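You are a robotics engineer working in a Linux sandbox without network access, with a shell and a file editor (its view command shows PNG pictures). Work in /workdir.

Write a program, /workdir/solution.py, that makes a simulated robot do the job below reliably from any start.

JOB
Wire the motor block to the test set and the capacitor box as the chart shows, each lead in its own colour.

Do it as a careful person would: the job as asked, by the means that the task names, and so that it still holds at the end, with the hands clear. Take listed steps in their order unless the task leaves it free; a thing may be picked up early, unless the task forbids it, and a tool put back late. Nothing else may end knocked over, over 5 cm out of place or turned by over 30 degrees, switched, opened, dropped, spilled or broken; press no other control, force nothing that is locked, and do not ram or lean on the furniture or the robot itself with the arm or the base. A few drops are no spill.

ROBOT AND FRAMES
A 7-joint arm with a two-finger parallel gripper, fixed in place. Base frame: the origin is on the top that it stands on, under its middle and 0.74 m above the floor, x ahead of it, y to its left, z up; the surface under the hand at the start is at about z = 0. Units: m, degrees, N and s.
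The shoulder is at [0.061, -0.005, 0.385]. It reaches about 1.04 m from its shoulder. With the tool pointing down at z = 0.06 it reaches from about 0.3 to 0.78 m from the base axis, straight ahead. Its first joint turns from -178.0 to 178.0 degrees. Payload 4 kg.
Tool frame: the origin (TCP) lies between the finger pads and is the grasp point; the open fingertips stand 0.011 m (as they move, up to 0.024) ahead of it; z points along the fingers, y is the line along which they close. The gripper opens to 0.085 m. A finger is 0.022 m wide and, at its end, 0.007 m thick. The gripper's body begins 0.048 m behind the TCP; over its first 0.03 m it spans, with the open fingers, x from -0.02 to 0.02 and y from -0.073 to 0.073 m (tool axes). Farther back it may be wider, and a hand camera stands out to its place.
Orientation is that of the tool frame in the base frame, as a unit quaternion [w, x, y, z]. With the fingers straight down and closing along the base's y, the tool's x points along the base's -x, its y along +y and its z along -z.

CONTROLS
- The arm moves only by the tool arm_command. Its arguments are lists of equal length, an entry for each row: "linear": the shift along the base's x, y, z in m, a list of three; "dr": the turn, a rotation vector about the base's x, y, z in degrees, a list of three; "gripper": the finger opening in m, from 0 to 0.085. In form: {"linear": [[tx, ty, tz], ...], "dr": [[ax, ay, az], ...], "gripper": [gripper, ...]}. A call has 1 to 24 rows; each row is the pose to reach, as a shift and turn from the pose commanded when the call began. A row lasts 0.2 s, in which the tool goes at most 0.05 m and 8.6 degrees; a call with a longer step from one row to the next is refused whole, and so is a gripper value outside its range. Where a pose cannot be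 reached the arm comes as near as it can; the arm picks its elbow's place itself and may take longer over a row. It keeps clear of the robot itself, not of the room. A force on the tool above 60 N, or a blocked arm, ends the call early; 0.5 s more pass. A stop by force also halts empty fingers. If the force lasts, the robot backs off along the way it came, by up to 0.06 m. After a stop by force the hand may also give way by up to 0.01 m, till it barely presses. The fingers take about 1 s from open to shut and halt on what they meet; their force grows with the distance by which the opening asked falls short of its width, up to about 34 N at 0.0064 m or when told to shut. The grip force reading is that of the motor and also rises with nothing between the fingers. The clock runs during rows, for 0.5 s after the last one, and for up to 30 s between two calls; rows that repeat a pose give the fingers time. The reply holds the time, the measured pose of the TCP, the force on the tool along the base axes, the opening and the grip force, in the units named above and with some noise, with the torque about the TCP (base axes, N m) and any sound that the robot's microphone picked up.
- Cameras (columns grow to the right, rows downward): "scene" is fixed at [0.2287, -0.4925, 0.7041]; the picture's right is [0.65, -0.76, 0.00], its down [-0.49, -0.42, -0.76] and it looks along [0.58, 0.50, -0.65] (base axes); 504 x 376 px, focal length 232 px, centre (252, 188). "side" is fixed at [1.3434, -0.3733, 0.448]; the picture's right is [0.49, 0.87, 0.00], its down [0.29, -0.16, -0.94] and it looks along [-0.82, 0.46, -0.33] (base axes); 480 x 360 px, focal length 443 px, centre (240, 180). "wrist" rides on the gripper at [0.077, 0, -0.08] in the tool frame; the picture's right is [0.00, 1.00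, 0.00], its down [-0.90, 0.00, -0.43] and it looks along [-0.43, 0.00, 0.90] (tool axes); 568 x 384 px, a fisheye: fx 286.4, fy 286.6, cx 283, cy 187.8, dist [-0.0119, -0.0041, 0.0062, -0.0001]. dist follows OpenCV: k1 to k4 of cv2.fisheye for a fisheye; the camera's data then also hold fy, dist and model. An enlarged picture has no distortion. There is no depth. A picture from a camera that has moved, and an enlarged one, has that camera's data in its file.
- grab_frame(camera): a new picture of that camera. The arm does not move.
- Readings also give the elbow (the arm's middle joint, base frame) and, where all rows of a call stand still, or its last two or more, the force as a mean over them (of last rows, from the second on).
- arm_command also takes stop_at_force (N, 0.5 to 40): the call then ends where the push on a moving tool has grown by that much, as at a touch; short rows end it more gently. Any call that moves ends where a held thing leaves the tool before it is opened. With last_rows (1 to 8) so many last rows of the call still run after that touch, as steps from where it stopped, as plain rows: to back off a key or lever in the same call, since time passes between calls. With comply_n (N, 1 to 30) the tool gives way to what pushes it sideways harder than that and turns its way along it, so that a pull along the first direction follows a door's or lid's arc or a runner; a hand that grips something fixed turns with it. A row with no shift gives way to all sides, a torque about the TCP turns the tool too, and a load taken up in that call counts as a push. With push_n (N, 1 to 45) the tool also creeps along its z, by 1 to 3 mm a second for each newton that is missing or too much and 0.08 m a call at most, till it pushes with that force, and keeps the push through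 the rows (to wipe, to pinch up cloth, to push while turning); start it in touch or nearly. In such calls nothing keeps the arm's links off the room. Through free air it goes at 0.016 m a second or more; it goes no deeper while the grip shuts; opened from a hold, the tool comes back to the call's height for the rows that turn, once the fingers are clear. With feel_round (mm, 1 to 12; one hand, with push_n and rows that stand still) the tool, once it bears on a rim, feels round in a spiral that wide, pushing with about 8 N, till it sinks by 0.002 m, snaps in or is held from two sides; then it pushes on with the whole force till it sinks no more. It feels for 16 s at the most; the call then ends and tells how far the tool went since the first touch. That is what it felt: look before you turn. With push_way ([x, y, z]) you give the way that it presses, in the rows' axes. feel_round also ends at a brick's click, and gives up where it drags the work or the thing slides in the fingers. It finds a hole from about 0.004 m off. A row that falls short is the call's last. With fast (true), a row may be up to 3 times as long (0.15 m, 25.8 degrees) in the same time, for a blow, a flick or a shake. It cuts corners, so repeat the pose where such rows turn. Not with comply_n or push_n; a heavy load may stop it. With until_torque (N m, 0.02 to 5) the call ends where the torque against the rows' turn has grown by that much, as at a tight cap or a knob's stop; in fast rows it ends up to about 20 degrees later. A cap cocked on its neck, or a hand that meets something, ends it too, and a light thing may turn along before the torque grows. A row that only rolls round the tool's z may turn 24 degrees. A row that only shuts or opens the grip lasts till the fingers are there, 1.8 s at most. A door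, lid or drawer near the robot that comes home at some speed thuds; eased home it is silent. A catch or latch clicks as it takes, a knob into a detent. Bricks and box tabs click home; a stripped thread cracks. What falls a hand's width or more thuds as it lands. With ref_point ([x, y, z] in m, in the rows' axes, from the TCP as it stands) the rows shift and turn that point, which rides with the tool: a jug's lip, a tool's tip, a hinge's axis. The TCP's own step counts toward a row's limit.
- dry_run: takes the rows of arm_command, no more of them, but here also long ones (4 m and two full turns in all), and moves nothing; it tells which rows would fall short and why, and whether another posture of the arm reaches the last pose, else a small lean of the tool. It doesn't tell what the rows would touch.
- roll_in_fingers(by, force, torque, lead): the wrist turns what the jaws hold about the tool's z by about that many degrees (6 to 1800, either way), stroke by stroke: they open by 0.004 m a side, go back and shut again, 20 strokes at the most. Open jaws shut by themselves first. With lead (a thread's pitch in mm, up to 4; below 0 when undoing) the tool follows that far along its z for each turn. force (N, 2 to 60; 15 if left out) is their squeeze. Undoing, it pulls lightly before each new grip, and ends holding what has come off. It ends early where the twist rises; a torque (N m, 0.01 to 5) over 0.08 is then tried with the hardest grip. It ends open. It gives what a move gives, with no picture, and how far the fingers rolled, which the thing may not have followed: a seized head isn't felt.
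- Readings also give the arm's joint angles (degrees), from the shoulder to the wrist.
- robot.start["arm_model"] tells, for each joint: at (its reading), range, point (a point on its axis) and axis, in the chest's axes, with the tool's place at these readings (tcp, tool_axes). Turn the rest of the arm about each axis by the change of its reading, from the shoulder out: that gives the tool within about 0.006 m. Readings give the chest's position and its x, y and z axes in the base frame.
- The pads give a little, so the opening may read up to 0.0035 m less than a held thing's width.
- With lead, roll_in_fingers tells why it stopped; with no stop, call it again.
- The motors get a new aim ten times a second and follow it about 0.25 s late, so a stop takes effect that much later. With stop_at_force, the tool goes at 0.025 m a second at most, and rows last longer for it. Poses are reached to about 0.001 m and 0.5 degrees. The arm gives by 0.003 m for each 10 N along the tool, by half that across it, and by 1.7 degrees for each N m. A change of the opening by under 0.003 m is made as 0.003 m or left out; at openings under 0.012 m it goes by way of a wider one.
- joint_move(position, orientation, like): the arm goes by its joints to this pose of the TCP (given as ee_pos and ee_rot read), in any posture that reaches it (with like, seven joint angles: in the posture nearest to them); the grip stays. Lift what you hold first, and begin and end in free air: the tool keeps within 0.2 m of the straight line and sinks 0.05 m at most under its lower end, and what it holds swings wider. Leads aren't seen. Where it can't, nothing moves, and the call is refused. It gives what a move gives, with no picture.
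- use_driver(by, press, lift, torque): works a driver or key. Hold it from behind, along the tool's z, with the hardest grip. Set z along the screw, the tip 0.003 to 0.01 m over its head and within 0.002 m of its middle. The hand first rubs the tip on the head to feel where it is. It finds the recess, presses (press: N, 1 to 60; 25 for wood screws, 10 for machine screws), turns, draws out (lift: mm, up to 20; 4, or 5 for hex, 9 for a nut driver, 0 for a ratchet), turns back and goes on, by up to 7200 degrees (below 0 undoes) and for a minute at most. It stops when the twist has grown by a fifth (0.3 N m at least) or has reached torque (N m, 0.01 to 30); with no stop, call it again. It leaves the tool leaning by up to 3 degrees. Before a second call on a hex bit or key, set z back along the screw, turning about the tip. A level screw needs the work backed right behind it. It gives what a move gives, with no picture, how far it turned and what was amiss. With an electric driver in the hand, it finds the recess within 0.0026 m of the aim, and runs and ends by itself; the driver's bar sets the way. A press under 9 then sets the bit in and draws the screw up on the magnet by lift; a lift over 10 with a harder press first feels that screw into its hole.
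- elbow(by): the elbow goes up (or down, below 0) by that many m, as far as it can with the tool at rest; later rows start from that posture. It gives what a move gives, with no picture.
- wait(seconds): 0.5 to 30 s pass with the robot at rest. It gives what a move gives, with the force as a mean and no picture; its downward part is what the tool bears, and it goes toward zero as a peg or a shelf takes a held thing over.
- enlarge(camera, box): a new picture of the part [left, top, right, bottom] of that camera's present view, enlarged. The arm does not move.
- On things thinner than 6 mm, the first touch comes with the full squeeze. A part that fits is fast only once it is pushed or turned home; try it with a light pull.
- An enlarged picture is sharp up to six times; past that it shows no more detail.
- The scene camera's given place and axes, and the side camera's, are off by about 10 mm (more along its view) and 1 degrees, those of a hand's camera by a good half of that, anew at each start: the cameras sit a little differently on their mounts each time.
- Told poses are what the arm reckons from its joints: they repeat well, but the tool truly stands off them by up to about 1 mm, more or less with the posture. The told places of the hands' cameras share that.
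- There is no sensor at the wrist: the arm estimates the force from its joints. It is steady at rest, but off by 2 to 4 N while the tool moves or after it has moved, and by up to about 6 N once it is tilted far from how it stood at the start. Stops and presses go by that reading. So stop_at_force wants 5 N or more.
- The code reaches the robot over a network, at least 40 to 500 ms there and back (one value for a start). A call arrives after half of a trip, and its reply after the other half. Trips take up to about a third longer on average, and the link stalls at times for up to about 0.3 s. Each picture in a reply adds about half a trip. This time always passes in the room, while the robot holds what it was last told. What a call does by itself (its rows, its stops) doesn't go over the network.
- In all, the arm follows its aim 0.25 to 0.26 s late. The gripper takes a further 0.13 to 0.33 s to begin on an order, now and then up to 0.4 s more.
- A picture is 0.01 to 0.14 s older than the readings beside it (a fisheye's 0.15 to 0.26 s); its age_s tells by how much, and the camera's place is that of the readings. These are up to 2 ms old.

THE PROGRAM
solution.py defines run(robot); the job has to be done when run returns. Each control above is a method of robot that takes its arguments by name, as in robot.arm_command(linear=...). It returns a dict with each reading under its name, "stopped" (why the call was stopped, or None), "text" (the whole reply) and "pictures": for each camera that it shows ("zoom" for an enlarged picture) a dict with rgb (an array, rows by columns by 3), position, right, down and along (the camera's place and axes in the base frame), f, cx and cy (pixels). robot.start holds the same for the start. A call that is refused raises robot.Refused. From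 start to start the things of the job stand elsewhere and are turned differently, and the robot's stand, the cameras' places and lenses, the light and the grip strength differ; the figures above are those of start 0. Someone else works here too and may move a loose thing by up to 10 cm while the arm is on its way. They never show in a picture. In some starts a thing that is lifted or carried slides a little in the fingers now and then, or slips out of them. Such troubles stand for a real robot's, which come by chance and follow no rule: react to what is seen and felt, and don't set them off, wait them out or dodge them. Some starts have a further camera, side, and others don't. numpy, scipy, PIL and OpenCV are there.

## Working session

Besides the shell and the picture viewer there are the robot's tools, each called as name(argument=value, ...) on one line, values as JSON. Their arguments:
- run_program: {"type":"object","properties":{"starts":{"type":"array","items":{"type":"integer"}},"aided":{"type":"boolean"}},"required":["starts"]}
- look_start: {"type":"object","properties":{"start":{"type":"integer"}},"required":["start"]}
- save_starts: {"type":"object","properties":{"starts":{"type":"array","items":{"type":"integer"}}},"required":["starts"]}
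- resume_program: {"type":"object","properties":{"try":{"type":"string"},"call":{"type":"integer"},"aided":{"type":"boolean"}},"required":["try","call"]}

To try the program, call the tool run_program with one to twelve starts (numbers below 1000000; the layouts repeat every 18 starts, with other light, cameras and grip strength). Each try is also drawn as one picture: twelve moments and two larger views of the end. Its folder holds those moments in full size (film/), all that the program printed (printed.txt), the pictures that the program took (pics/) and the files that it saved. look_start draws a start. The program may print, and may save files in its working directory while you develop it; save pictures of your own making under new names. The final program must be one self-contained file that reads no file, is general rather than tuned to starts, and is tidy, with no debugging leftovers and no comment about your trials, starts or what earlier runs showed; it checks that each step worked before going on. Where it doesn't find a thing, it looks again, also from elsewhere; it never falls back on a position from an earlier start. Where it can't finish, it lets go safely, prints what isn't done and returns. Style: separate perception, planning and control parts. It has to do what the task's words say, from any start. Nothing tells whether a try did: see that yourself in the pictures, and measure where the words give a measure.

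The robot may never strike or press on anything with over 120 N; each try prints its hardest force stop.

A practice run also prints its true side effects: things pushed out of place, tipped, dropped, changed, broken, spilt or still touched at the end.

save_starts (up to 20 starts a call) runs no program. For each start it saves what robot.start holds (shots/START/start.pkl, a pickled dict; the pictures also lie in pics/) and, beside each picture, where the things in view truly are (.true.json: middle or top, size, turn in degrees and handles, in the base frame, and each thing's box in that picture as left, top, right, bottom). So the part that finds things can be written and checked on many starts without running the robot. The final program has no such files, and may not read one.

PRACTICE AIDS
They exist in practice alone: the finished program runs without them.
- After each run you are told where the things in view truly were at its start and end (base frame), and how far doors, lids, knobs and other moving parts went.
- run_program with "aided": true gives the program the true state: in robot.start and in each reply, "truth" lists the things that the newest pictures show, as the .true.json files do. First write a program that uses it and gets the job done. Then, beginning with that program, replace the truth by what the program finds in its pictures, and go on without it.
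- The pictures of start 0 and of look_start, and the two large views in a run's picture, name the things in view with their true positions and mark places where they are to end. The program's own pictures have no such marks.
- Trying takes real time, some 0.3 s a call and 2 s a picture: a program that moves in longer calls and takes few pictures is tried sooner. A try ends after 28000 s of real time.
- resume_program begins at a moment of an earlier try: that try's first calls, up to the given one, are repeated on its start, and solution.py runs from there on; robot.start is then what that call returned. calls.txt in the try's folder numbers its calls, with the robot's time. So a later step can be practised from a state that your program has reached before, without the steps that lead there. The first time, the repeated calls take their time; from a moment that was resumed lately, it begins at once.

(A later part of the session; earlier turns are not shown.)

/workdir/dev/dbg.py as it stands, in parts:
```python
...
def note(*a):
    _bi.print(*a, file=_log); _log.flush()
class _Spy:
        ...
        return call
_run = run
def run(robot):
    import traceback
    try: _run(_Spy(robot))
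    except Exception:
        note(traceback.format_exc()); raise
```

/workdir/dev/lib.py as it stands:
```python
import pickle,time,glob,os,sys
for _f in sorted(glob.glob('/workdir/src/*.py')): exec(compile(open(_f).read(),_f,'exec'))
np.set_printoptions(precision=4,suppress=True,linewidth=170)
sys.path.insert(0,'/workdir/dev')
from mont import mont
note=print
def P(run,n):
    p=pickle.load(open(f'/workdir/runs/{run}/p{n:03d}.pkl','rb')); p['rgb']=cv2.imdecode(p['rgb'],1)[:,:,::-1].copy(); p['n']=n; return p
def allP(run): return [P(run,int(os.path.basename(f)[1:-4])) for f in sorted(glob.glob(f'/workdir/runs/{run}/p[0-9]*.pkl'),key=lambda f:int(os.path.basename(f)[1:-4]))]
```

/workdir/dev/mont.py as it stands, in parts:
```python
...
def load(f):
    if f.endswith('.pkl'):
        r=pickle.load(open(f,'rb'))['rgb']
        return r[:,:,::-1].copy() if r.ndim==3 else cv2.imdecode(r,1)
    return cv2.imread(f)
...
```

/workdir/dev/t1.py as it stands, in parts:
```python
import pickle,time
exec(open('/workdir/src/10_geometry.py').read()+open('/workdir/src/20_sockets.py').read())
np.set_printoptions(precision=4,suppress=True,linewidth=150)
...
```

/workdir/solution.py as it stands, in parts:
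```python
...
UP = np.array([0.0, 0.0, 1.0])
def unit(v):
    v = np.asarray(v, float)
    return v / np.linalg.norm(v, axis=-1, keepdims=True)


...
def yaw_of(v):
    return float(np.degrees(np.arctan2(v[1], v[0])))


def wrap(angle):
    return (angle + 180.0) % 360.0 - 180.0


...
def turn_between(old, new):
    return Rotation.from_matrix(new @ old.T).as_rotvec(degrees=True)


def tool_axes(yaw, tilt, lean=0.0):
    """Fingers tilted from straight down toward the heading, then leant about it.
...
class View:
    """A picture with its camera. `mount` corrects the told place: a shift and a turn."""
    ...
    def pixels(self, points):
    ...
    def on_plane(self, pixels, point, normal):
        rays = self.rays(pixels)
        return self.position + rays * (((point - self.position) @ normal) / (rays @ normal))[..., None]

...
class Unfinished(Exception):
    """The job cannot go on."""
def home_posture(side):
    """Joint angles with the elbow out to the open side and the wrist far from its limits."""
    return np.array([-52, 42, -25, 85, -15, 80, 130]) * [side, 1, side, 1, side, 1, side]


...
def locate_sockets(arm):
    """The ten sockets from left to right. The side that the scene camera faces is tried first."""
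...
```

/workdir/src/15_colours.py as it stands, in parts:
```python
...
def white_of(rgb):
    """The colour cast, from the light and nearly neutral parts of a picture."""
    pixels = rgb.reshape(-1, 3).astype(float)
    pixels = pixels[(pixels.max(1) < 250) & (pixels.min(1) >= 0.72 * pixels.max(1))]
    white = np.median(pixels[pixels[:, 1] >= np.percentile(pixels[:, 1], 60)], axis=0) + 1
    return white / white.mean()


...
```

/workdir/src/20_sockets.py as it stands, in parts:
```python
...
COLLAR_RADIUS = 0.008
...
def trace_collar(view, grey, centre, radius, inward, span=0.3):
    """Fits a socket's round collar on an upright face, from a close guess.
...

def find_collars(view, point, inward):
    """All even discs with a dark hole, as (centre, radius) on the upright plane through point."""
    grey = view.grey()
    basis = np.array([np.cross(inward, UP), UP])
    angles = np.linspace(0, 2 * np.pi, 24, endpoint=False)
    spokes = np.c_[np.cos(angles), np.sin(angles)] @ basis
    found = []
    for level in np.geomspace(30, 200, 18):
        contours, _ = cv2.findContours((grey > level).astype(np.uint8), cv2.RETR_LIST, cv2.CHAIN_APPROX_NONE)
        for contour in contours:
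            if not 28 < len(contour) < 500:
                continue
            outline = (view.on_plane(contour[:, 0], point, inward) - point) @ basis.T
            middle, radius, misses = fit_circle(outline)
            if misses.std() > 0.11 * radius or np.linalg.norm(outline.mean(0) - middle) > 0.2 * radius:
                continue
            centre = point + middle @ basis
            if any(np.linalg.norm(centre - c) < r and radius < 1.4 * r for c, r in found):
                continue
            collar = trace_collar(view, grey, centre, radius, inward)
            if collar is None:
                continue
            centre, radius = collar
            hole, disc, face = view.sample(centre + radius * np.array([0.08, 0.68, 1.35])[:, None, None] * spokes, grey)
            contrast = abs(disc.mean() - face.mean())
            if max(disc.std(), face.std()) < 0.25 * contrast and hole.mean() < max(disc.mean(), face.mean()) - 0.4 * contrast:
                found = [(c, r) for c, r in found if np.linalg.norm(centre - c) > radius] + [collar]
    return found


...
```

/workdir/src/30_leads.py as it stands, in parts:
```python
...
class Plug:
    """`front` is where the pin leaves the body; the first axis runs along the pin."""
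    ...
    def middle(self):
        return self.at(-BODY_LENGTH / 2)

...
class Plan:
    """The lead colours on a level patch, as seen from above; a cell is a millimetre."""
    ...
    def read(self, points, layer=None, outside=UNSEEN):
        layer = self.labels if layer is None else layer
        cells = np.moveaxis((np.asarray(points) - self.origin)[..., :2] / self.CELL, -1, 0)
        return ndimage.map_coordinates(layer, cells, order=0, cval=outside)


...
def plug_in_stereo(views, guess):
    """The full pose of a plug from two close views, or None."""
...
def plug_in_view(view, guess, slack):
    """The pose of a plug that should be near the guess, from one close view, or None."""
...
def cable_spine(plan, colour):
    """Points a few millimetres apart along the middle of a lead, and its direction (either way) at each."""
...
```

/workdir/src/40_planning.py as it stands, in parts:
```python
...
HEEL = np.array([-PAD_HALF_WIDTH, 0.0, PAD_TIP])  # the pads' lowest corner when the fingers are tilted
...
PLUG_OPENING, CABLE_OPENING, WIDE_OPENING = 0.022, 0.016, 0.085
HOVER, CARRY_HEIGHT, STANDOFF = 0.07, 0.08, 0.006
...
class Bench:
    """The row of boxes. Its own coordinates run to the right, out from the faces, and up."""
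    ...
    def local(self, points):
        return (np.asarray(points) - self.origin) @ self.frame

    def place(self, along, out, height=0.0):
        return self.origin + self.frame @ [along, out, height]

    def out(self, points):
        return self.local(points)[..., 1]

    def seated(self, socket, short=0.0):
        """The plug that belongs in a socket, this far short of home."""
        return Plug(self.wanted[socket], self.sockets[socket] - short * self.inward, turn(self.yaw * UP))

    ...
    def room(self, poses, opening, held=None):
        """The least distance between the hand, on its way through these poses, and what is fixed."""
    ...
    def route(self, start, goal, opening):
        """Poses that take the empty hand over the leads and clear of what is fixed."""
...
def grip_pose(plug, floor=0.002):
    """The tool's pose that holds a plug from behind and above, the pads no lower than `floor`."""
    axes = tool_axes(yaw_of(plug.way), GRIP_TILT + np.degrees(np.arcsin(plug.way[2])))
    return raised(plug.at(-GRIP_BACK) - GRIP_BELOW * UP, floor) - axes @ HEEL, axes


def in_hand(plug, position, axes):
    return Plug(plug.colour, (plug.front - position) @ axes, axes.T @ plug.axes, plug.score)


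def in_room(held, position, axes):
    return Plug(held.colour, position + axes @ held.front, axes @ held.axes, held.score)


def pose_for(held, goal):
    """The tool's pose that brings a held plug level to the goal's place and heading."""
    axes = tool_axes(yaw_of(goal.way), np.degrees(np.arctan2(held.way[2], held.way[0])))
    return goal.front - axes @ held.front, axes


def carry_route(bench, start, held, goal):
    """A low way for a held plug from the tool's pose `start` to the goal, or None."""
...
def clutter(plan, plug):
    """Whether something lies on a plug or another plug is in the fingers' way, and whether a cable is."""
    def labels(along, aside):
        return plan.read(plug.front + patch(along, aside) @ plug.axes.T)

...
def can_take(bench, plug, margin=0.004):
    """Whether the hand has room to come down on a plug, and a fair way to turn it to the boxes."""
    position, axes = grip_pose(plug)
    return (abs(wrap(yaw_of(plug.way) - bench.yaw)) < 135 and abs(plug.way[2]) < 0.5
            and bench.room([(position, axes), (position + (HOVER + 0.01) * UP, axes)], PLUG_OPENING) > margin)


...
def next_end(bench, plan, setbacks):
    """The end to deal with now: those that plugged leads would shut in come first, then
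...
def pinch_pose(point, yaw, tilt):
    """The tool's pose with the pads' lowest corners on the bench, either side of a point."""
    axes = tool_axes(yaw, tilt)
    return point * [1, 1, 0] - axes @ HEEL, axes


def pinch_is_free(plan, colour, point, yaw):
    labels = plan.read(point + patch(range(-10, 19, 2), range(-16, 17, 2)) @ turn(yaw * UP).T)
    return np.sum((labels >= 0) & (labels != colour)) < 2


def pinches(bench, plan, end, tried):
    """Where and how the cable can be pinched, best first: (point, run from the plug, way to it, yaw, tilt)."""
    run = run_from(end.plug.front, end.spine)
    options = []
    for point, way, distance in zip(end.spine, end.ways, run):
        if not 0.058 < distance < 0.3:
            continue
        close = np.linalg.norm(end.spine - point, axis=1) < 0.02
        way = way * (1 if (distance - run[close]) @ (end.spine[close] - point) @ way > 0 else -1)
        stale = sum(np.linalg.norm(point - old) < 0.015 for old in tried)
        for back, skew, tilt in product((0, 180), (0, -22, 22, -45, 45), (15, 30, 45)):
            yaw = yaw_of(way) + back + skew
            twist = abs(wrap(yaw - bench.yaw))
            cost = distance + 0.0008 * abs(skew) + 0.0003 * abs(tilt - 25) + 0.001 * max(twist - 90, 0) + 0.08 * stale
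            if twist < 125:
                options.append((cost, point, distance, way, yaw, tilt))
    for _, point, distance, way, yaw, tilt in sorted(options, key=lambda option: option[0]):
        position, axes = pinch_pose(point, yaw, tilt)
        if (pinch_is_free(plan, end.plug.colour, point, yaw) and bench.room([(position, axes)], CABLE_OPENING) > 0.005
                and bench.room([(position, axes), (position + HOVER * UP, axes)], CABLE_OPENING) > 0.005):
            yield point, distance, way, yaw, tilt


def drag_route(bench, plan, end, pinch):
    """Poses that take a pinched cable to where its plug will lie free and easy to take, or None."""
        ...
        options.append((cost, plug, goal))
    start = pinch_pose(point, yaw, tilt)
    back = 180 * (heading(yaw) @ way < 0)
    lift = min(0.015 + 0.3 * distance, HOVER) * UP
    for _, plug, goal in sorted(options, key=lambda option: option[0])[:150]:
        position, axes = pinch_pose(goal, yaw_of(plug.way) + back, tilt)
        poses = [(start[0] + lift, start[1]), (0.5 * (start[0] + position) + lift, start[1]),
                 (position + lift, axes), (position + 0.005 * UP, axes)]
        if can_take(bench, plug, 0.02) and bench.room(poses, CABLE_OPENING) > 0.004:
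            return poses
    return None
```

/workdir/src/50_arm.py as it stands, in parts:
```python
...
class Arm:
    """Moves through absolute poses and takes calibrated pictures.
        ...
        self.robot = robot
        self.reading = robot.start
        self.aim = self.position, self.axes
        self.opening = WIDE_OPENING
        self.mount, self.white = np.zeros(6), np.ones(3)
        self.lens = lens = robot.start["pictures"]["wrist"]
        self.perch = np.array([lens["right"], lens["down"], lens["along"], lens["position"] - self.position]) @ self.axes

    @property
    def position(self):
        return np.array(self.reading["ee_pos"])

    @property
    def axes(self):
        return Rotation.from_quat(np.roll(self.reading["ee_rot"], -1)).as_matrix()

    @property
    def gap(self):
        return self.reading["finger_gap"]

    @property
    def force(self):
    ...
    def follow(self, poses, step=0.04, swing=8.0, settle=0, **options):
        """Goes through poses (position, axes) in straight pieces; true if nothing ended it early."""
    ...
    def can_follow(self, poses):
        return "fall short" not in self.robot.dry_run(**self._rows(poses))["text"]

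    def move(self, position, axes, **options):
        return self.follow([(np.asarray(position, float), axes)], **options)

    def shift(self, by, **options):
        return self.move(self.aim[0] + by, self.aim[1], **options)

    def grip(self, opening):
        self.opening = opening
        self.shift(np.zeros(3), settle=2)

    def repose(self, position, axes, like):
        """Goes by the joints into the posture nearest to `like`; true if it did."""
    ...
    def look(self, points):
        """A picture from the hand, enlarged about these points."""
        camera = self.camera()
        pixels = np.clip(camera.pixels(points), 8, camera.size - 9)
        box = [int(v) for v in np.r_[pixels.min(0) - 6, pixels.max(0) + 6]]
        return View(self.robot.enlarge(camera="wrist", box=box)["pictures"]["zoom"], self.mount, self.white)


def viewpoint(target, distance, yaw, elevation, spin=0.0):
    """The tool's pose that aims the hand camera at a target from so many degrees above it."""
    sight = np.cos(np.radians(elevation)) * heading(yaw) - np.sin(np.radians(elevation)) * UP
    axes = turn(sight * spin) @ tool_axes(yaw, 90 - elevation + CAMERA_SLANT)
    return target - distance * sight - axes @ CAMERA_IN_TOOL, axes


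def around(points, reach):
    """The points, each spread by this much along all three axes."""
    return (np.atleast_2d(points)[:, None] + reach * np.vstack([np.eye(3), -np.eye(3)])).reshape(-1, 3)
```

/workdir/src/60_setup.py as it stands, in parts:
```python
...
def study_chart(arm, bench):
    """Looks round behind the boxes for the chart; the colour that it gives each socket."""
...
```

```bash
cd /workdir && sed -n 1,24p runs/006_start0/log.txt | cut -c1-170; grep -B4 -A4 "^feel" runs/007_start0/log.txt | cut -c1-420; tail -22 runs/007_start0/log.txt | cut -c1-110
```

```text
  [1] pic
  [2] arm_c t=52.9 p=[0.6641, 0.1152, 0.0646] F=[-6.55, -11.43, 1.7] g=0.0128 q=[-24, 77, -34, 64, -12, 53, 110] 
  [3] pic
[([0.265, -0.081, 0.007], 90), ([0.664, 0.132, 0.045], 89)]
  [4] arm_c t=54.3 p=[0.6641, 0.1157, 0.0647] F=[-6.73, -13.98, 1.66] g=0.0128 q=[-24, 77, -34, 64, -12, 53, 110] 
  [5] pic
[([0.266, -0.081, 0.007], 90), ([0.664, 0.132, 0.045], 89)]
  [6] arm_c t=55.7 p=[0.6641, 0.1163, 0.0648] F=[-7.8, -16.48, 2.07] g=0.0128 q=[-24, 77, -34, 64, -12, 53, 110] 
  [7] pic
[([0.266, -0.081, 0.007], 90), ([0.664, 0.133, 0.046], 89)]
  [8] arm_c t=57.1 p=[0.6644, 0.117, 0.0648] F=[-8.96, -19.67, 3.14] g=0.0131 q=[-24, 77, -34, 64, -12, 53, 110] 
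  [9] pic
[([0.266, -0.081, 0.007], 90), ([0.664, 0.133, 0.046], 89)]
  [10] arm_c t=58.6 p=[0.6644, 0.1173, 0.0649] F=[-9.12, -21.98, 3.15] g=0.0131 q=[-23, 77, -33, 64, -12, 52, 110] 
  [11] pic
[([0.266, -0.081, 0.007], 90), ([0.664, 0.134, 0.046], 89)]
  [12] arm_c t=59.9 p=[0.6643, 0.1217, 0.0646] F=[-9.15, -21.29, 3.04] g=0.0131 q=[-23, 77, -34, 64, -12, 52, 110] heard: snap 
  [13] pic
[([0.267, -0.081, 0.007], 90), ([0.664, 0.138, 0.045], 89)]
  [14] arm_c t=61.3 p=[0.6643, 0.1217, 0.0646] F=[-10.72, -24.66, 3.44] g=0.0131 q=[-23, 77, -34, 64, -12, 52, 109] 
  [15] pic
[([0.267, -0.081, 0.007], 90), ([0.664, 0.138, 0.045], 89)]
  [16] arm_c t=62.7 p=[0.6642, 0.1218, 0.0647] F=[-11.93, -28.72, 4.1] g=0.0131 q=[-23, 76, -34, 64, -12, 52, 109] 
  [17] pic
  [46] arm_c t=116.2 p=[0.6642, 0.0796, 0.0453] F=[-0.71, -1.06, -1.08] g=0.0128 q=[-32, 95, -43, 46, -16, 72, 122] 
  [47] arm_c t=118.6 p=[0.6644, 0.103, 0.0684] F=[-0.9, -1.1, -0.8] g=0.0128 q=[-25, 77, -34, 63, -12, 54, 112] 
  [48] arm_c t=125.5 p=[0.6634, 0.1159, 0.0647] F=[-1.22, -8.07, 0.3] g=0.0128 q=[-23, 75, -33, 66, -12, 50, 110] the tool went since the first touch: [-0.0016, 0.011, -0.0034] stopped in row 11: it sank and bears again, or is held from two sides; the commanded pose is now the measured one STOP stopped in row 11: it sank and bears again, or is held from two sides; the commanded pose is now the measured one
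  [49] pic
feel ([0.664, 0.132, 0.045], 90) [-1.22 -8.07  0.3 ]
  [50] arm_c t=126.8 p=[0.6634, 0.1159, 0.0647] F=[-0.91, -1.67, 0.35] g=0.0128 q=[-23, 75, -33, 66, -12, 50, 110] 
  [51] pic
still ([0.664, 0.132, 0.045], 90) [-0.91 -1.67  0.35]
  [52] arm_c t=128.4 p=[0.6634, 0.1159, 0.0646] F=[-0.2, 0.76, -0.08] g=0.0128 q=[-24, 75, -33, 66, -12, 50, 110] 
  [68] pic
  [69] arm_c t=150.3 p=[0.78, 0.0615, 0.0711] F=[-0.5, -0.7, -1.3] g=0.0029 q=[-26, 74, -32, 71, -29, 22, 97] 
  [70] arm_c t=151.5 p=[0.7802, 0.0615, 0.0297] F=[0.1, 0.5, -0.4] g=0.0029 q=[-26, 79, -33, 69, -28, 20, 99] 
  [71] arm_c t=153.2 p=[0.78, 0.0618, 0.0294] F=[0.56, 0.28, -1.03] g=0.0196 q=[-26, 79, -33, 69, -28, 20, 99]
  [72] arm_c t=154.4 p=[0.78, 0.0622, 0.109] F=[-0.5, -0.5, -1.5] g=0.0196 q=[-25, 69, -30, 73, -31, 24, 95] 
  [73] pic
  [74] arm_c t=156.8 p=[0.7479, 0.0034, 0.0763] F=[1.1, 0.2, -0.4] g=0.0196 q=[14, 62, 26, 77, -47, 29, 33] 
  [75] pic
  [76] arm_c t=159.2 p=[0.7477, 0.0034, 0.0284] F=[0.54, 0.26, -0.59] g=0.0196 q=[12, 66, 22, 76, -48, 25, 35]
  [77] arm_c t=160.6 p=[0.7475, 0.0036, 0.0265] F=[0.18, 0.13, 1.09] g=0.0196 q=[12, 66, 22, 76, -48, 25, 36] 
  [78] arm_c t=162.0 p=[0.7477, 0.0036, 0.0265] F=[-1.26, 0.13, 4.15] g=0.0196 q=[12, 66, 22, 76, -48, 25, 36]
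  [79] arm_c t=163.4 p=[0.7477, 0.0036, 0.0265] F=[-3.26, 0.16, 7.32] g=0.0196 q=[12, 66, 22, 76, -48, 25, 35]
  [80] arm_c t=165.4 p=[0.7495, 0.0032, 0.0263] F=[-1.35, 0.28, 6.52] g=0.0029 q=[11, 66, 22, 76, -48, 24, 36]
  [81] pic
  [82] arm_c t=167.0 p=[0.7475, 0.0031, 0.073] F=[0.7, -0.6, -0.7] g=0.0029 q=[13, 62, 25, 77, -46, 29, 33] 
  [83] pic
  [84] pic
  [85] arm_c t=168.8 p=[0.7776, -0.0573, 0.0722] F=[0.0, 1.7, 0.3] g=0.0029 q=[7, 65, 26, 68, -45, 35, 35] 
  [86] arm_c t=170.2 p=[0.7781, -0.0567, 0.0305] F=[0.1, -0.3, -0.3] g=0.0029 q=[6, 69, 24, 67, -46, 31, 36] 
  [87] arm_c t=171.8 p=[0.7776, -0.0569, 0.0301] F=[-0.2, 0.59, -0.09] g=0.02 q=[5, 69, 24, 67, -46, 31, 36] 
  [88] arm_c t=173.2 p=[0.7779, -0.0565, 0.1111] F=[1.6, -0.1, 0.4] g=0.02 q=[8, 62, 28, 68, -44, 38, 33] 
  [89] pic
```

```bash
cd /workdir && cat > src/70_job.py <<'E'
# ======================================================================
# Control: the job
# ======================================================================

HELD_SLACK = np.array([0.005, 0.001, 0.005, 1.0, 15.0, 2.0])
SEATED_SLACK = np.array([0.008, 0.002, 0.002, 30.0, 3.0, 3.0])
TOUCH_FORCE, SNAG_FORCE, MAX_PUSH = 6.0, 12.0, 48.0
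HOME_TOLERANCE = 0.002
MAX_SETBACKS = 10


class Setback(Exception):
    """A step did not work; the leads have to be looked over again."""


class Wirer:
    """Plugs in the ten ends one by one, looking at the bench anew before each."""

    def __init__(self, arm, bench):
        self.arm, self.bench = arm, bench
        self.setbacks = Counter()
        self.pinched = []
        self.posture = None

    def go(self, pose, opening):
        self.arm.opening = opening
        if not self.arm.follow(self.bench.route(self.arm.aim, pose, opening), settle=1):
            raise Setback("the hand did not get there")

    def unwind(self):
        """Goes to the middle of the bench, and back into the usual posture if the arm has left it."""
        arm, bench = self.arm, self.bench
        pose = bench.place(0.0, 0.22, 0.26), tool_axes(bench.yaw, 20)
        arm.follow(bench.route(arm.aim, pose, arm.opening))
        if self.posture is None or np.abs(arm.joints - self.posture).max() > 30:
            arm.repose(*pose, home_posture(np.sign(bench.inward[1])))
            self.posture = arm.joints

    def survey(self, sway):
        """A plan of the whole bench from three places above it; `sway` shifts these."""
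        arm, bench, views = self.arm, self.bench, []
        self.unwind()
        ahead = bench.right * np.sign(bench.right[0])
        foot = bench.origin - ahead * (bench.origin @ ahead)
        for station, span in ((0.28, (0.03, 0.41)), (0.70, (0.59, 0.98)), (0.49, (0.33, 0.66))):
            target = foot + (station + sway) * ahead - 0.21 * bench.inward
            self.go(viewpoint(target, 0.34, bench.yaw, 102), WIDE_OPENING)
            views.append(arm.look([foot + a * ahead - out * bench.inward for a, out in product(span, (-0.03, 0.28))]))
        plan = Plan(views, [foot + a * ahead - out * bench.inward for a, out in product((0, 1.02), (-0.04, 0.33))],
                    BODY_WIDTH / 2)
        plan.labels[bench.out(plan.points) < 0.001] = BARE
        return plan

    def inspect(self, guess):
        """Two close views from above a plug; its pose and a plan of what is round it."""
        arm, bench, views = self.arm, self.bench, []
        position, axes = grip_pose(guess)
        over = position + HOVER * UP
        beside = max(((over + side * axes[:, 1], axes) for side in (-0.04, 0.04)),
                     key=lambda pose: bench.room([pose], WIDE_OPENING))
        self.go(beside, WIDE_OPENING)
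        views.append(arm.look(around(guess.middle, 0.05)))
        arm.opening = 0.04
        arm.move(over, axes, step=0.02, settle=2)
        views.append(arm.look(around(guess.middle, 0.05)))
        plug = plug_in_stereo(views, guess)
        if plug is None:
            raise Setback("the plug is not where it was seen")
        note("inspect", bench.local(plug.front), "yaw", wrap(yaw_of(plug.way) - bench.yaw), "pitch", np.degrees(plug.way[2]), "roll", np.degrees(plug.axes[2, 1]), plug.score)
        return plug, Plan(views[1:], around(plug.middle, 0.05), plug.middle[2])

    def view_held(self, held):
        """A close view of the plug in the fingers, and its pose in the tool's frame."""
        arm = self.arm
        guess = in_room(held, *arm.aim)
        view = arm.look(around(guess.at(-0.01), 0.036))
        plug = plug_in_view(view, guess, HELD_SLACK)
        if plug is None or abs(arm.gap - BODY_WIDTH) > 0.0025:
            raise Setback("the plug is not in the fingers")
        got = in_hand(plug, *arm.aim); note("held d(along,lat,up)", (got.front - held.front) @ held.axes * 1000, "tip up", (got.at(0.016) - held.at(0.016)) @ held.axes[:, 2] * 1000, "rot", turn_between(held.axes, got.axes) @ held.axes, plug.score)
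        return view, in_hand(plug, *arm.aim)

    def take(self, plug, floor):
        """Comes down on a plug and grips it; its pose in the tool's frame."""
        arm = self.arm
        position, axes = grip_pose(plug, floor)
        arm.grip(PLUG_OPENING)
        arm.follow([(position + (HOVER - 0.01) * UP, axes), (position + 0.016 * UP, axes)], step=0.02)
        arm.move(position, axes, step=0.005, settle=1, stop_at_force=TOUCH_FORCE)
        if np.linalg.norm(arm.position - position) > 0.003:
            raise Setback("something is in the way of the fingers")
        held = in_hand(plug, *arm.aim)
        arm.grip(0.0)
        return held

    def carry(self, held, goal):
        """Brings the held plug to a goal, stopping if its cable catches."""
        poses = carry_route(self.bench, self.arm.aim, held, goal)
        if poses is None or not self.arm.follow(poses, step=0.02, swing=6, settle=1, stop_at_force=SNAG_FORCE):
            raise Setback("the plug did not get to its socket")

    def line_up(self, held, socket):
        """Sets the pin square before its socket by sight; the plug in the tool's frame and its place when home."""
        arm, bench = self.arm, self.bench
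        view, seen = self.view_held(held)
        home = bench.seated(socket)
        collar = collar_near(view, home.front, bench.inward)
        if collar is not None:
            note("collar by size", (view.position + (collar[0] - view.position) * COLLAR_RADIUS / collar[1] - home.front) @ bench.frame * 1000, "by height", (view.on_plane(view.pixels(collar[0]), home.front, UP) - home.front) @ bench.frame * 1000)
            home.front = view.on_plane(view.pixels(collar[0]), home.front, UP)
        return seen, home

    def short_of(self, held, home):
        return (home.front - in_room(held, self.arm.position, self.arm.axes).front) @ self.bench.inward

    def relax(self):
        """Takes the aim back to where the tool is, so that it no longer presses."""
        self.arm.move(self.arm.position, self.arm.axes, step=0.015, settle=1)

    def enter(self, held, home):
        """Slides the pin into the socket's mouth, feeling round for it if need be; true if it is in."""
        arm, inward = self.arm, self.bench.inward
        position, axes = pose_for(held, home)
        arm.follow([(position - (PIN_LENGTH + 0.004) * inward, axes)] * 2 + [(position - 0.007 * inward, axes)],
                   step=0.003, settle=2)
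        note("enter short", self.short_of(held, home) * 1000, "off", (arm.position - position) @ self.bench.frame * 1000, arm.force)
        if self.short_of(held, home) > 0.0135:
            self.relax()
            arm.shift(np.zeros(3), settle=10, push_n=12, push_way=inward.tolist(), feel_round=6)
            arm.aim = arm.position, arm.axes
            note("FELT short", self.short_of(held, home) * 1000, "off", (arm.position - position) @ self.bench.frame * 1000, arm.force)
        return self.short_of(held, home) < 0.0135

    def press_home(self, held, home):
        """Pushes harder step by step, giving way sideways, till the plug snaps in or can go no farther."""
        arm, inward = self.arm, self.bench.inward
        for _ in range(18):
            push = -arm.force @ inward
            aside = arm.force + push * inward
            if push > MAX_PUSH or self.short_of(held, home) < -0.003:
                break
            went = arm.shift(0.004 * inward + np.clip(0.0004 * aside, -0.003, 0.003), step=0.003, settle=2)
            if "snap" in arm.reading["text"] or not went:
                break
        note("pressed short", self.short_of(held, home) * 1000, arm.force, "snap" in arm.reading["text"])
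        self.relax()
        note("relaxed off", (arm.position - pose_for(held, home)[0]) @ self.bench.frame * 1000, arm.force)

    def view_seated(self, home):
        """How far the plug in a socket is short of home, as seen from here; None if it isn't in it."""
        guess = Plug(home.colour, home.at(-0.002), home.axes)
        plug = plug_in_view(self.arm.look(around(guess.middle, 0.04)), guess, SEATED_SLACK)
        if plug is None:
            return None
        short, aside, above = (home.front - plug.front) @ home.axes
        note("seated", np.array([short, aside, above]) * 1000, plug.score)
        return short if short < PIN_LENGTH and np.hypot(aside, above) < 0.008 else None

    def let_go(self, opening=PLUG_OPENING, rise=HOVER):
        self.arm.grip(opening)
        self.arm.shift(rise * UP, step=0.02, settle=1)

    def plug_in(self, held, socket):
        """Puts the held plug into its socket, lets go and checks that it is right home."""
        arm, bench = self.arm, self.bench
        ready = bench.seated(socket, PIN_LENGTH + STANDOFF)
        self.carry(held, ready)
        for _ in range(2):
            held, home = self.line_up(held, socket)
            if self.enter(held, home):
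                break
            arm.shift(-0.02 * bench.inward, step=0.005)
            arm.move(*pose_for(held, ready), step=0.01, settle=1)
        else:
            raise Setback("the pin did not find its socket")
        self.press_home(held, home)
        self.let_go(0.026, 0.03)
        short = self.view_seated(home)
        if short is None or short > HOME_TOLERANCE:
            raise Setback("the plug did not go home")
        bench.filled.add(socket)

    def draw_out(self, plan, end):
        """Pinches the cable behind an awkward plug and lays that end down in the open."""
        arm, bench, colour = self.arm, self.bench, end.plug.colour
        for pinch in islice(pinches(bench, plan, end, self.pinched), 0, 60, 4):
            point, _, _, yaw, tilt = pinch
            position, axes = pinch_pose(point, yaw, tilt)
            poses = drag_route(bench, plan, end, pinch)
            approach = bench.route(arm.aim, (position, axes), CABLE_OPENING)
            if poses and arm.can_follow(approach + poses):
                break
        else:
            raise Setback("the cable cannot be got at")
        note("pinch", bench.local(point), "run", pinch[1], "yaw", wrap(yaw - bench.yaw), "way", wrap(yaw_of(pinch[2]) - bench.yaw), tilt, "to", bench.local(poses[-1][0]), wrap(yaw_of(poses[-1][1][:, 0]) - bench.yaw))
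        self.pinched.append(point)
        self.go((position + HOVER * UP, axes), 0.03)
        close = Plan([arm.look(around(point, 0.04))], around(point, 0.04), CABLE_RADIUS)
        spine, _ = cable_spine(close, colour)
        offsets = (spine - point) * [1, 1, 0]
        offset = min(offsets, key=np.linalg.norm, default=None)
        if offset is None or np.linalg.norm(offset) > 0.015 or not pinch_is_free(close, colour, point + offset, yaw):
            raise Setback("the cable does not lie free")
        note("offset", offset * 1000)
        position = position + offset
        if bench.room([(position, axes), (position + HOVER * UP, axes)], CABLE_OPENING) < 0.001:
            raise Setback("the cable is too near the boxes")
        arm.grip(CABLE_OPENING)
        arm.follow([(position + (HOVER - 0.01) * UP, axes), (position + 0.016 * UP, axes)], step=0.02)
        arm.move(position - 0.0015 * UP, axes, step=0.005, settle=1, stop_at_force=TOUCH_FORCE)
        note("touch", (arm.position - position) * 1000, arm.force)
        arm.grip(0.0)
        if not 0.001 < arm.gap < 0.009:
            raise Setback("the fingers missed the cable")
        if not arm.follow(poses, step=0.02, swing=6, stop_at_force=SNAG_FORCE):
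            raise Setback("the cable did not come along")
        self.let_go(CABLE_OPENING)

    def put_down(self):
        """Lays whatever is in the fingers on the bench, clear of the boxes, and lifts the hand."""
        arm, bench = self.arm, self.bench
        self.relax()
        if arm.opening == 0.0 and arm.gap > 0.001:
            position, axes = arm.aim
            position = position - max(0.0, 0.13 - bench.out(position)) * bench.inward
            arm.move(position, axes, step=0.02, stop_at_force=SNAG_FORCE)
            arm.shift(min(0.0, 0.01 - (arm.position + axes @ HEEL)[2]) * UP, step=0.02, stop_at_force=TOUCH_FORCE)
        self.let_go(max(arm.opening, 0.026), max(0.0, 0.14 - arm.position[2]))

    def serve(self, plan, end):
        """Plugs an end in if it can be taken as it lies, else draws it into the open."""
        arm, bench = self.arm, self.bench
        ready = bench.seated(end.socket, PIN_LENGTH + STANDOFF)

        def feasible(plug):
            pose = grip_pose(plug)
            poses = can_take(bench, plug) and carry_route(bench, pose, in_hand(plug, *pose), ready)
            return poses and arm.can_follow(bench.route(arm.aim, pose, PLUG_OPENING) + poses)

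        if end.seen and self.setbacks[end.socket] % 4 != 3 and feasible(end.plug):
            end.plug, close = self.inspect(end.plug)
            blocked, hemmed = clutter(close, end.plug)
            note("blocked, hemmed", blocked, hemmed)
            if not blocked and feasible(end.plug):
                held = self.take(end.plug, 0.0045 if hemmed else 0.002)
                self.view_held(squared(held))
                return self.plug_in(squared(held), end.socket)
            self.unwind()
        self.draw_out(plan, end)

    def wire(self):
        bench = self.bench
        for round_number in range(70):
            if len(bench.filled) == len(bench.sockets):
                return
            end = None
            try:
                plan = self.survey(0.015 * (round_number % 3 - 1))
                end = next_end(bench, plan, self.setbacks)
                note_plan(plan, bench, end, round_number)
                if end is None or self.setbacks[end.socket] >= MAX_SETBACKS:
                    raise Unfinished("no more of the leads can be plugged in")
                self.serve(plan, end)
            except Setback as setback:
                note("SETBACK", setback)
                self.put_down()
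            if end:
                self.setbacks[end.socket] += 1


def run(robot):
    arm = Arm(robot)
    try:
        bench = Bench(locate_sockets(arm))
        bench.wanted = study_chart(arm, bench)
        Wirer(arm, bench).wire()
    except Unfinished as reason:
        print(f"Not done: {reason}.")
E
python3 - <<'E'
s=open('/workdir/src/20_sockets.py').read()
s=s.replace('''def find_collars(''','''def collar_near(view, socket, inward):
    """The collar of a known socket in a steep view, as (centre, radius) on its face, or None."""
    grey = view.grey()
    for rise in (0.0, 0.003, -0.003, 0.006, -0.006):
        collar = trace_collar(view, grey, socket + rise * UP, COLLAR_RADIUS, inward)
        if collar and abs(collar[1] / COLLAR_RADIUS - 1) < 0.08:
            return collar
    return None


def find_collars(''')
open('/workdir/src/20_sockets.py','w').write(s)
s=open('/workdir/src/40_planning.py').read()
s=s.replace('''def in_room(''','''def squared(held):
    """A plug in the tool's frame once the pads have shut on it."""
    way, across = unit(held.way * [1, 0, 1]), np.array([0.0, -1.0, 0.0])
    return Plug(held.colour, held.front * [1, 0, 1], np.column_stack([way, across, np.cross(way, across)]))


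def in_room(''')
open('/workdir/src/40_planning.py','w').write(s)
s=open('/workdir/src/50_arm.py').read()
s=s.replace('''    @property
    def gap(self):''','''    @property
    def joints(self):
        return np.array(self.reading["joint angles"])

    @property
    def gap(self):''')
open('/workdir/src/50_arm.py','w').write(s)
s=open('/workdir/dev/dbg.py').read()
s=s.replace("np.set_printoptions(precision=4","np.set_printoptions(precision=3").replace("    _bi.print(*a, file=_log)","    if a and a[0] in ('SETBACK', 'pinch', 'FELT short'): _events.append(str(a[1]) if a[0] == 'SETBACK' else a[0])\n    _bi.print(*[round(float(x), 3) if isinstance(x, float) else x for x in a], file=_log)")
s=s.replace("_run = run\n",'''_events = []; _spy = []
def note_plan(plan, bench, end, k):
    pal = np.array([[40,40,230],[40,80,140],[40,220,240],[60,180,60],[230,100,40],[60,60,60],[150,150,150]], np.uint8)
    im = np.ascontiguousarray(pal[plan.labels.T[::-1]]); px = lambda x: (int((x[0] - plan.origin[0]) * 1000), im.shape[0] - int((x[1] - plan.origin[1]) * 1000))
    for i, S in enumerate(bench.sockets): cv2.circle(im, px(S + 0.008 * bench.inward), 6, pal[bench.wanted[i]].tolist(), -1 if i in bench.filled else 1)
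    if end: cv2.arrowedLine(im, px(end.plug.middle), px(end.plug.at(0.03)), (255, 255, 255), 2 if end.seen else 1)
    cv2.imwrite(f'plan{k:02d}.png', im)
    _pk.dump(dict(sockets=bench.sockets, wanted=bench.wanted, filled=set(bench.filled), mount=_arms[0].mount, white=_arms[0].white, n=_spy[0].n), open(f'state{k:02d}.pkl', 'wb'))
    note(f'ROUND {k} call {_spy[0].n} t={_spy[0].last["t"]} filled={sorted(bench.filled)}', end and (COLOURS[end.plug.colour], end.socket, bool(end.seen), bench.local(end.plug.front), round(wrap(yaw_of(end.plug.way) - bench.yaw))))
_arms = []; _arm_init = Arm.__init__
def _init(s, r): _arm_init(s, r); _arms.append(s)
Arm.__init__ = _init
_run = run
''').replace("    try: _run(_Spy(robot))\n","    _spy.append(_Spy(robot))\n    try: _run(_spy[0]); _bi.print('t', _spy[0].last['t'], 'calls', _spy[0].n, dict(Counter(_events)))\n")
open('/workdir/dev/dbg.py','w').write(s)
E
cat > dev/build.sh <<'E'
#!/bin/sh
# dev build: sh dev/build.sh [extra.py]
cd /workdir && cat src/*.py $1 dev/dbg.py > solution.py && python3 -m py_compile solution.py
E
sed -i 's/range(70)/range(14)/' src/70_job.py; sh dev/build.sh
cat > /tmp/a.py <<'E'
exec(open('/workdir/dev/lib.py').read())
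cal=pickle.load(open('/workdir/tmp/cal8.pkl','rb'))
for s in cal:
    run=f'008_start{s}'
    _,_,n=pickle.load(open(f'/workdir/runs/{run}/cal.pkl','rb')); m,S=cal[s]
    ps=[p for p in allP(run) if p['n']>n and p['rgb'].shape[0]==568]
    w=white_of(ps[0]['rgb']); b=Bench(S); b.wanted=[1,4,3,0,2,3,1,4,0,2]
    plan=Plan([View(p,m,w) for p in ps[1:4]],[b.place(a,d) for a in(-.5,.5) for d in(-.04,.33)],0.0065); plan.labels[b.out(plan.points)<0.001]=BARE
    t=time.time(); e=next_end(b,plan,Counter()); pose=grip_pose(e.plug); h=in_hand(e.plug,*pose)
    assert np.allclose(squared(h).axes,h.axes,atol=1e-6) and np.allclose(pose_for(h,e.plug)[0],pose[0])
    ok=can_take(b,e.plug); print(s,COLOURS[e.plug.colour],e.socket,b.local(e.plug.front),round(wrap(yaw_of(e.plug.way)-b.yaw)),ok,ok and carry_route(b,pose,h,b.seated(e.socket,0.022)) is not None,round(time.time()-t,1))
    if not ok:
        p=next(pinches(b,plan,e,[]),None); r=p and drag_route(b,plan,e,p)
        print('    ',p and (b.local(p[0]),round(p[1],3),round(wrap(yaw_of(p[2])-b.yaw)),round(wrap(p[3]-b.yaw)),p[4]),r and b.local(r[-1][0]),round(time.time()-t,1))
E
python3 /tmp/a.py
```

```text
1 green 5 [0.3366 0.0605 0.0065] -91 False False 1.5
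     (array([0.2781, 0.0588, 0.0065]), np.float64(0.059), -92, -70, 45) [0.2301 0.1623 0.029 ] 1.6
2 green 5 [0.3554 0.0518 0.0065] -112 False False 1.5
     (array([0.2943, 0.0262, 0.0065]), np.float64(0.066), -112, 23, 45) [0.2185 0.172  0.029 ] 1.7
4 green 5 [0.319  0.0313 0.0065] -91 False False 1.6
     (array([0.2574, 0.0291, 0.0065]), np.float64(0.062), -93, 42, 45) [0.2063 0.0927 0.029 ] 1.7
5 yellow 9 [0.4353 0.0718 0.0065] -95 False False 1.4
     (array([0.375 , 0.0667, 0.0065]), np.float64(0.061), -93, 87, 30) [0.3575 0.1038 0.0304] 1.5
6 yellow 9 [0.4642 0.0372 0.0065] -93 False False 1.5
     (array([0.4037, 0.0336, 0.0065]), np.float64(0.061), -92, -47, 45) [0.3558 0.1139 0.029 ] 1.7
9 green 5 [0.397  0.0094 0.0065] -87 False False 1.4
     (array([0.1808, 0.0197, 0.0065]), np.float64(0.218), -103, 32, 45) [0.0111 0.1017 0.029 ] 1.7
10 green 2 [-0.27    0.0815  0.0065] 91 True True 1.5
11 brown 0 [-0.3192  0.0355  0.0065] 90 False False 1.5
     (array([-0.2589,  0.035 ,  0.0065]), np.float64(0.061), 93, 48, 45) [-0.2512  0.114   0.029 ] 1.7
12 brown 6 [0.3514 0.0364 0.0065] -92 False False 1.4
     (array([0.2907, 0.0337, 0.0065]), np.float64(0.061), -92, -47, 45) [0.2426 0.1139 0.029 ] 1.5
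14 yellow 9 [0.4039 0.016  0.0065] -88 False False 1.6
     None None 2.1
15 green 5 [0.2655 0.0511 0.0065] -96 False False 1.5
     (array([0.2044, 0.0438, 0.0065]), np.float64(0.062), -97, 38, 30) [0.1667 0.1604 0.0304] 1.6
16 brown 0 [-0.333   0.049   0.0065] 84 False False 1.3
     (array([-0.274 ,  0.0559,  0.0065]), np.float64(0.059), 85, -73, 30) [-0.2764  0.104   0.0304] 1.4
```

```bash
cd /workdir && sed -i 's/(15, 30, 45)):/(15, 30, 45, 55)):/; s/CABLE_OPENING) > 0.005/CABLE_OPENING) > 0.004/; s/poses, CABLE_OPENING) > 0.004/poses, CABLE_OPENING) > 0.003/' src/40_planning.py && python3 /tmp/a.py | grep -A1 -E "^(9|14) " ; sh dev/build.sh
```

```text
9 green 5 [0.397  0.0094 0.0065] -87 False False 1.5
     (array([0.1808, 0.0197, 0.0065]), np.float64(0.218), -103, 32, 45) [0.0111 0.1017 0.029 ] 1.9
--
14 yellow 9 [0.4039 0.016  0.0065] -88 False False 1.4
     (array([0.3437, 0.0177, 0.0065]), np.float64(0.061), -88, -43, 55) [0.3519 0.0893 0.0272] 1.5
```

run_program(starts=[10,11,4])

```text
start 10: the program ran to its end; ended at 702 s after 359 calls; force stops 0; side effects: none; picture: runs/009_start10/film.png
truly, at the start (base frame, m): red test lead middle [0.43, -0.071, 0.003]; red test plug middle [0.174, -0.066, 0.007], turned -173.0 degrees; red test plug middle [0.686, -0.077, 0.007], turned 164.0 degrees; blue test lead middle [0.418, -0.02, 0.003]; blue test plug middle [0.162, -0.029, 0.007], turned -174.0 degrees; blue test plug middle [0.673, -0.011, 0.007], turned 175.0 degrees; yellow test lead middle [0.591, 0.038, 0.003]; yellow test plug middle [0.344, 0.01, 0.007], turned 105.0 degrees; yellow test plug middle [0.841, 0.059, 0.007], turned 129.0 degrees; brown test lead middle [0.399, 0.043, 0.004]; brown test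 plug middle [0.147, 0.034, 0.007], turned -93.0 degrees; brown test plug middle [0.649, 0.014, 0.007], turned 0.0 degrees; green test lead middle [0.431, 0.07, 0.003]; green test plug middle [0.175, 0.069, 0.007], turned -155.0 degrees; green test plug middle [0.687, 0.072, 0.007], turned 156.0 degrees
truly, at the end (base frame, m): red test lead middle [0.43, -0.085, 0.003]; red test plug middle [0.176, -0.065, 0.007], turned 179.0 degrees; red test plug middle [0.685, -0.077, 0.007], turned -159.0 degrees; blue test lead middle [0.538, -0.034, 0.01]; blue test plug middle [0.299, -0.037, 0.007], turned -16.0 degrees; blue test plug middle [0.784, -0.06, 0.007], turned -64.0 degrees; yellow test lead middle [0.585, 0.049, 0.012]; yellow test plug middle [0.377, 0.143, 0.008], turned 78.0 degrees; yellow test plug middle [0.716, 0.137, 0.045], turned -173.0 degrees; brown test lead middle [0.474, 0.092, 0.003]; brown test plug middle [0.249, 0.014, 0.007], turned 51.0 degrees; brown test plug middle [0.693, 0.043, 0.007], turned 10.0 degrees; green test lead middle [0.458, -0.117, -0.004]; green test plug middle [0.39, 0.025, 0.007], turned 28.0 degrees; green test plug middle [0.524, -0.002, 0.007], turned -25.0 degrees
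t 701.5 calls 359 {'FELT short': 3, 'the plug did not go home': 1, 'pinch': 10}

start 11: the program ran to its end; ended at 668 s after 333 calls; force stops 0; side effects: none; picture: runs/009_start11/film.png
truly, at the start (base frame, m): red test lead middle [0.466, 0.124, 0.003]; red test plug middle [0.722, 0.121, 0.007], turned 8.0 degrees; red test plug middle [0.21, 0.127, 0.007], turned -15.0 degrees; blue test lead middle [0.616, 0.074, 0.003]; blue test plug middle [0.872, 0.072, 0.007], turned 4.0 degrees; blue test plug middle [0.36, 0.075, 0.007], turned -8.0 degrees; yellow test lead middle [0.459, 0.056, 0.003]; yellow test plug middle [0.714, 0.037, 0.007], turned 1.0 degrees; yellow test plug middle [0.203, 0.075, 0.007], turned -21.0 degrees; brown test lead middle [0.568, -0.063, 0.003]; brown test plug middle [0.824, -0.065, 0.007], turned 36.0 degrees; brown test plug middle [0.312, -0.062, 0.007], turned -43.0 degrees; green test lead middle [0.408, -0.018, 0.003]; green test plug middle [0.657, -0.077, 0.007], turned 167.0 degrees; green test plug middle [0.157, 0.035, 0.007], turned -25.0 degrees
truly, at the end (base frame, m): red test lead middle [0.466, 0.126, 0.003]; red test plug middle [0.722, 0.121, 0.007], turned 9.0 degrees; red test plug middle [0.21, 0.127, 0.007], turned -49.0 degrees; blue test lead middle [0.617, 0.075, 0.003]; blue test plug middle [0.873, 0.072, 0.007], turned 1.0 degrees; blue test plug middle [0.36, 0.075, 0.007], turned 8.0 degrees; yellow test lead middle [0.424, 0.051, 0.013]; yellow test plug middle [0.529, -0.087, 0.045], turned 70.0 degrees; yellow test plug middle [0.193, 0.073, 0.007], turned 75.0 degrees; brown test lead middle [0.561, -0.034, 0.004]; brown test plug middle [0.8, 0.026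, 0.007], turned -167.0 degrees; brown test plug middle [0.324, 0.021, 0.007], turned -148.0 degrees; green test lead middle [0.501, -0.015, 0.024]; green test plug middle [0.681, -0.087, 0.045], turned -179.0 degrees; green test plug middle [0.381, 0.098, 0.013], turned 88.0 degrees
t 667.2 calls 333 {'pinch': 11, 'FELT short': 2, 'the cable did not come along': 3, 'something is in the way of the fingers': 1}

start 4: the program ran to its end; ended at 705 s after 375 calls; force stops 0; side effects: none; picture: runs/009_start4/film.png
truly, at the start (base frame, m): red test lead middle [0.502, -0.055, 0.003]; red test plug middle [0.246, -0.071, 0.007], turned -165.0 degrees; red test plug middle [0.757, -0.036, 0.007], turned 170.0 degrees; blue test lead middle [0.393, -0.046, 0.003]; blue test plug middle [0.137, -0.061, 0.007], turned -172.0 degrees; blue test plug middle [0.648, -0.031, 0.007], turned 172.0 degrees; yellow test lead middle [0.598, 0.008, 0.003]; yellow test plug middle [0.342, -0.003, 0.007], turned -172.0 degrees; yellow test plug middle [0.854, 0.019, 0.007], turned 166.0 degrees; brown test lead middle [0.405, 0.094, 0.003]; brown test plug middle [0.149, 0.079, 0.007], turned -168.0 degrees; brown test plug middle [0.66, 0.11, 0.007], turned 170.0 degrees; green test lead middle [0.483, 0.117, 0.003]; green test plug middle [0.227, 0.114, 0.007], turned -139.0 degrees; green test plug middle [0.739, 0.119, 0.007], turned 93.0 degrees
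truly, at the end (base frame, m): red test lead middle [0.502, -0.055, 0.003]; red test plug middle [0.246, -0.071, 0.007], turned -161.0 degrees; red test plug middle [0.757, -0.036, 0.007], turned 155.0 degrees; blue test lead middle [0.393, -0.047, 0.003]; blue test plug middle [0.137, -0.061, 0.007], turned -172.0 degrees; blue test plug middle [0.648, -0.03, 0.007], turned -171.0 degrees; yellow test lead middle [0.576, 0.007, 0.012]; yellow test plug middle [0.421, 0.137, 0.045], turned 68.0 degrees; yellow test plug middle [0.815, 0.027, 0.007], turned -38.0 degrees; brown test lead middle [0.517, 0.017, 0.012]; brown test plug middle [0.318, 0.016, 0.007], turned 152.0 degrees; brown test plug middle [0.514, 0.13, 0.044], turned -158.0 degrees; green test lead middle [0.421, 0.015, 0.013]; green test plug middle [0.269, 0.137, 0.045], turned 18.0 degrees; green test plug middle [0.482, 0.087, 0.007], turned 111.0 degrees; wiring chart middle [0.83, 0.393, 0.133], turned -14.0 degrees
t 704.9 calls 375 {'pinch': 9, 'FELT short': 2, 'the plug did not go home': 3, 'the fingers missed the cable': 1, 'the cable did not come along': 1}
```

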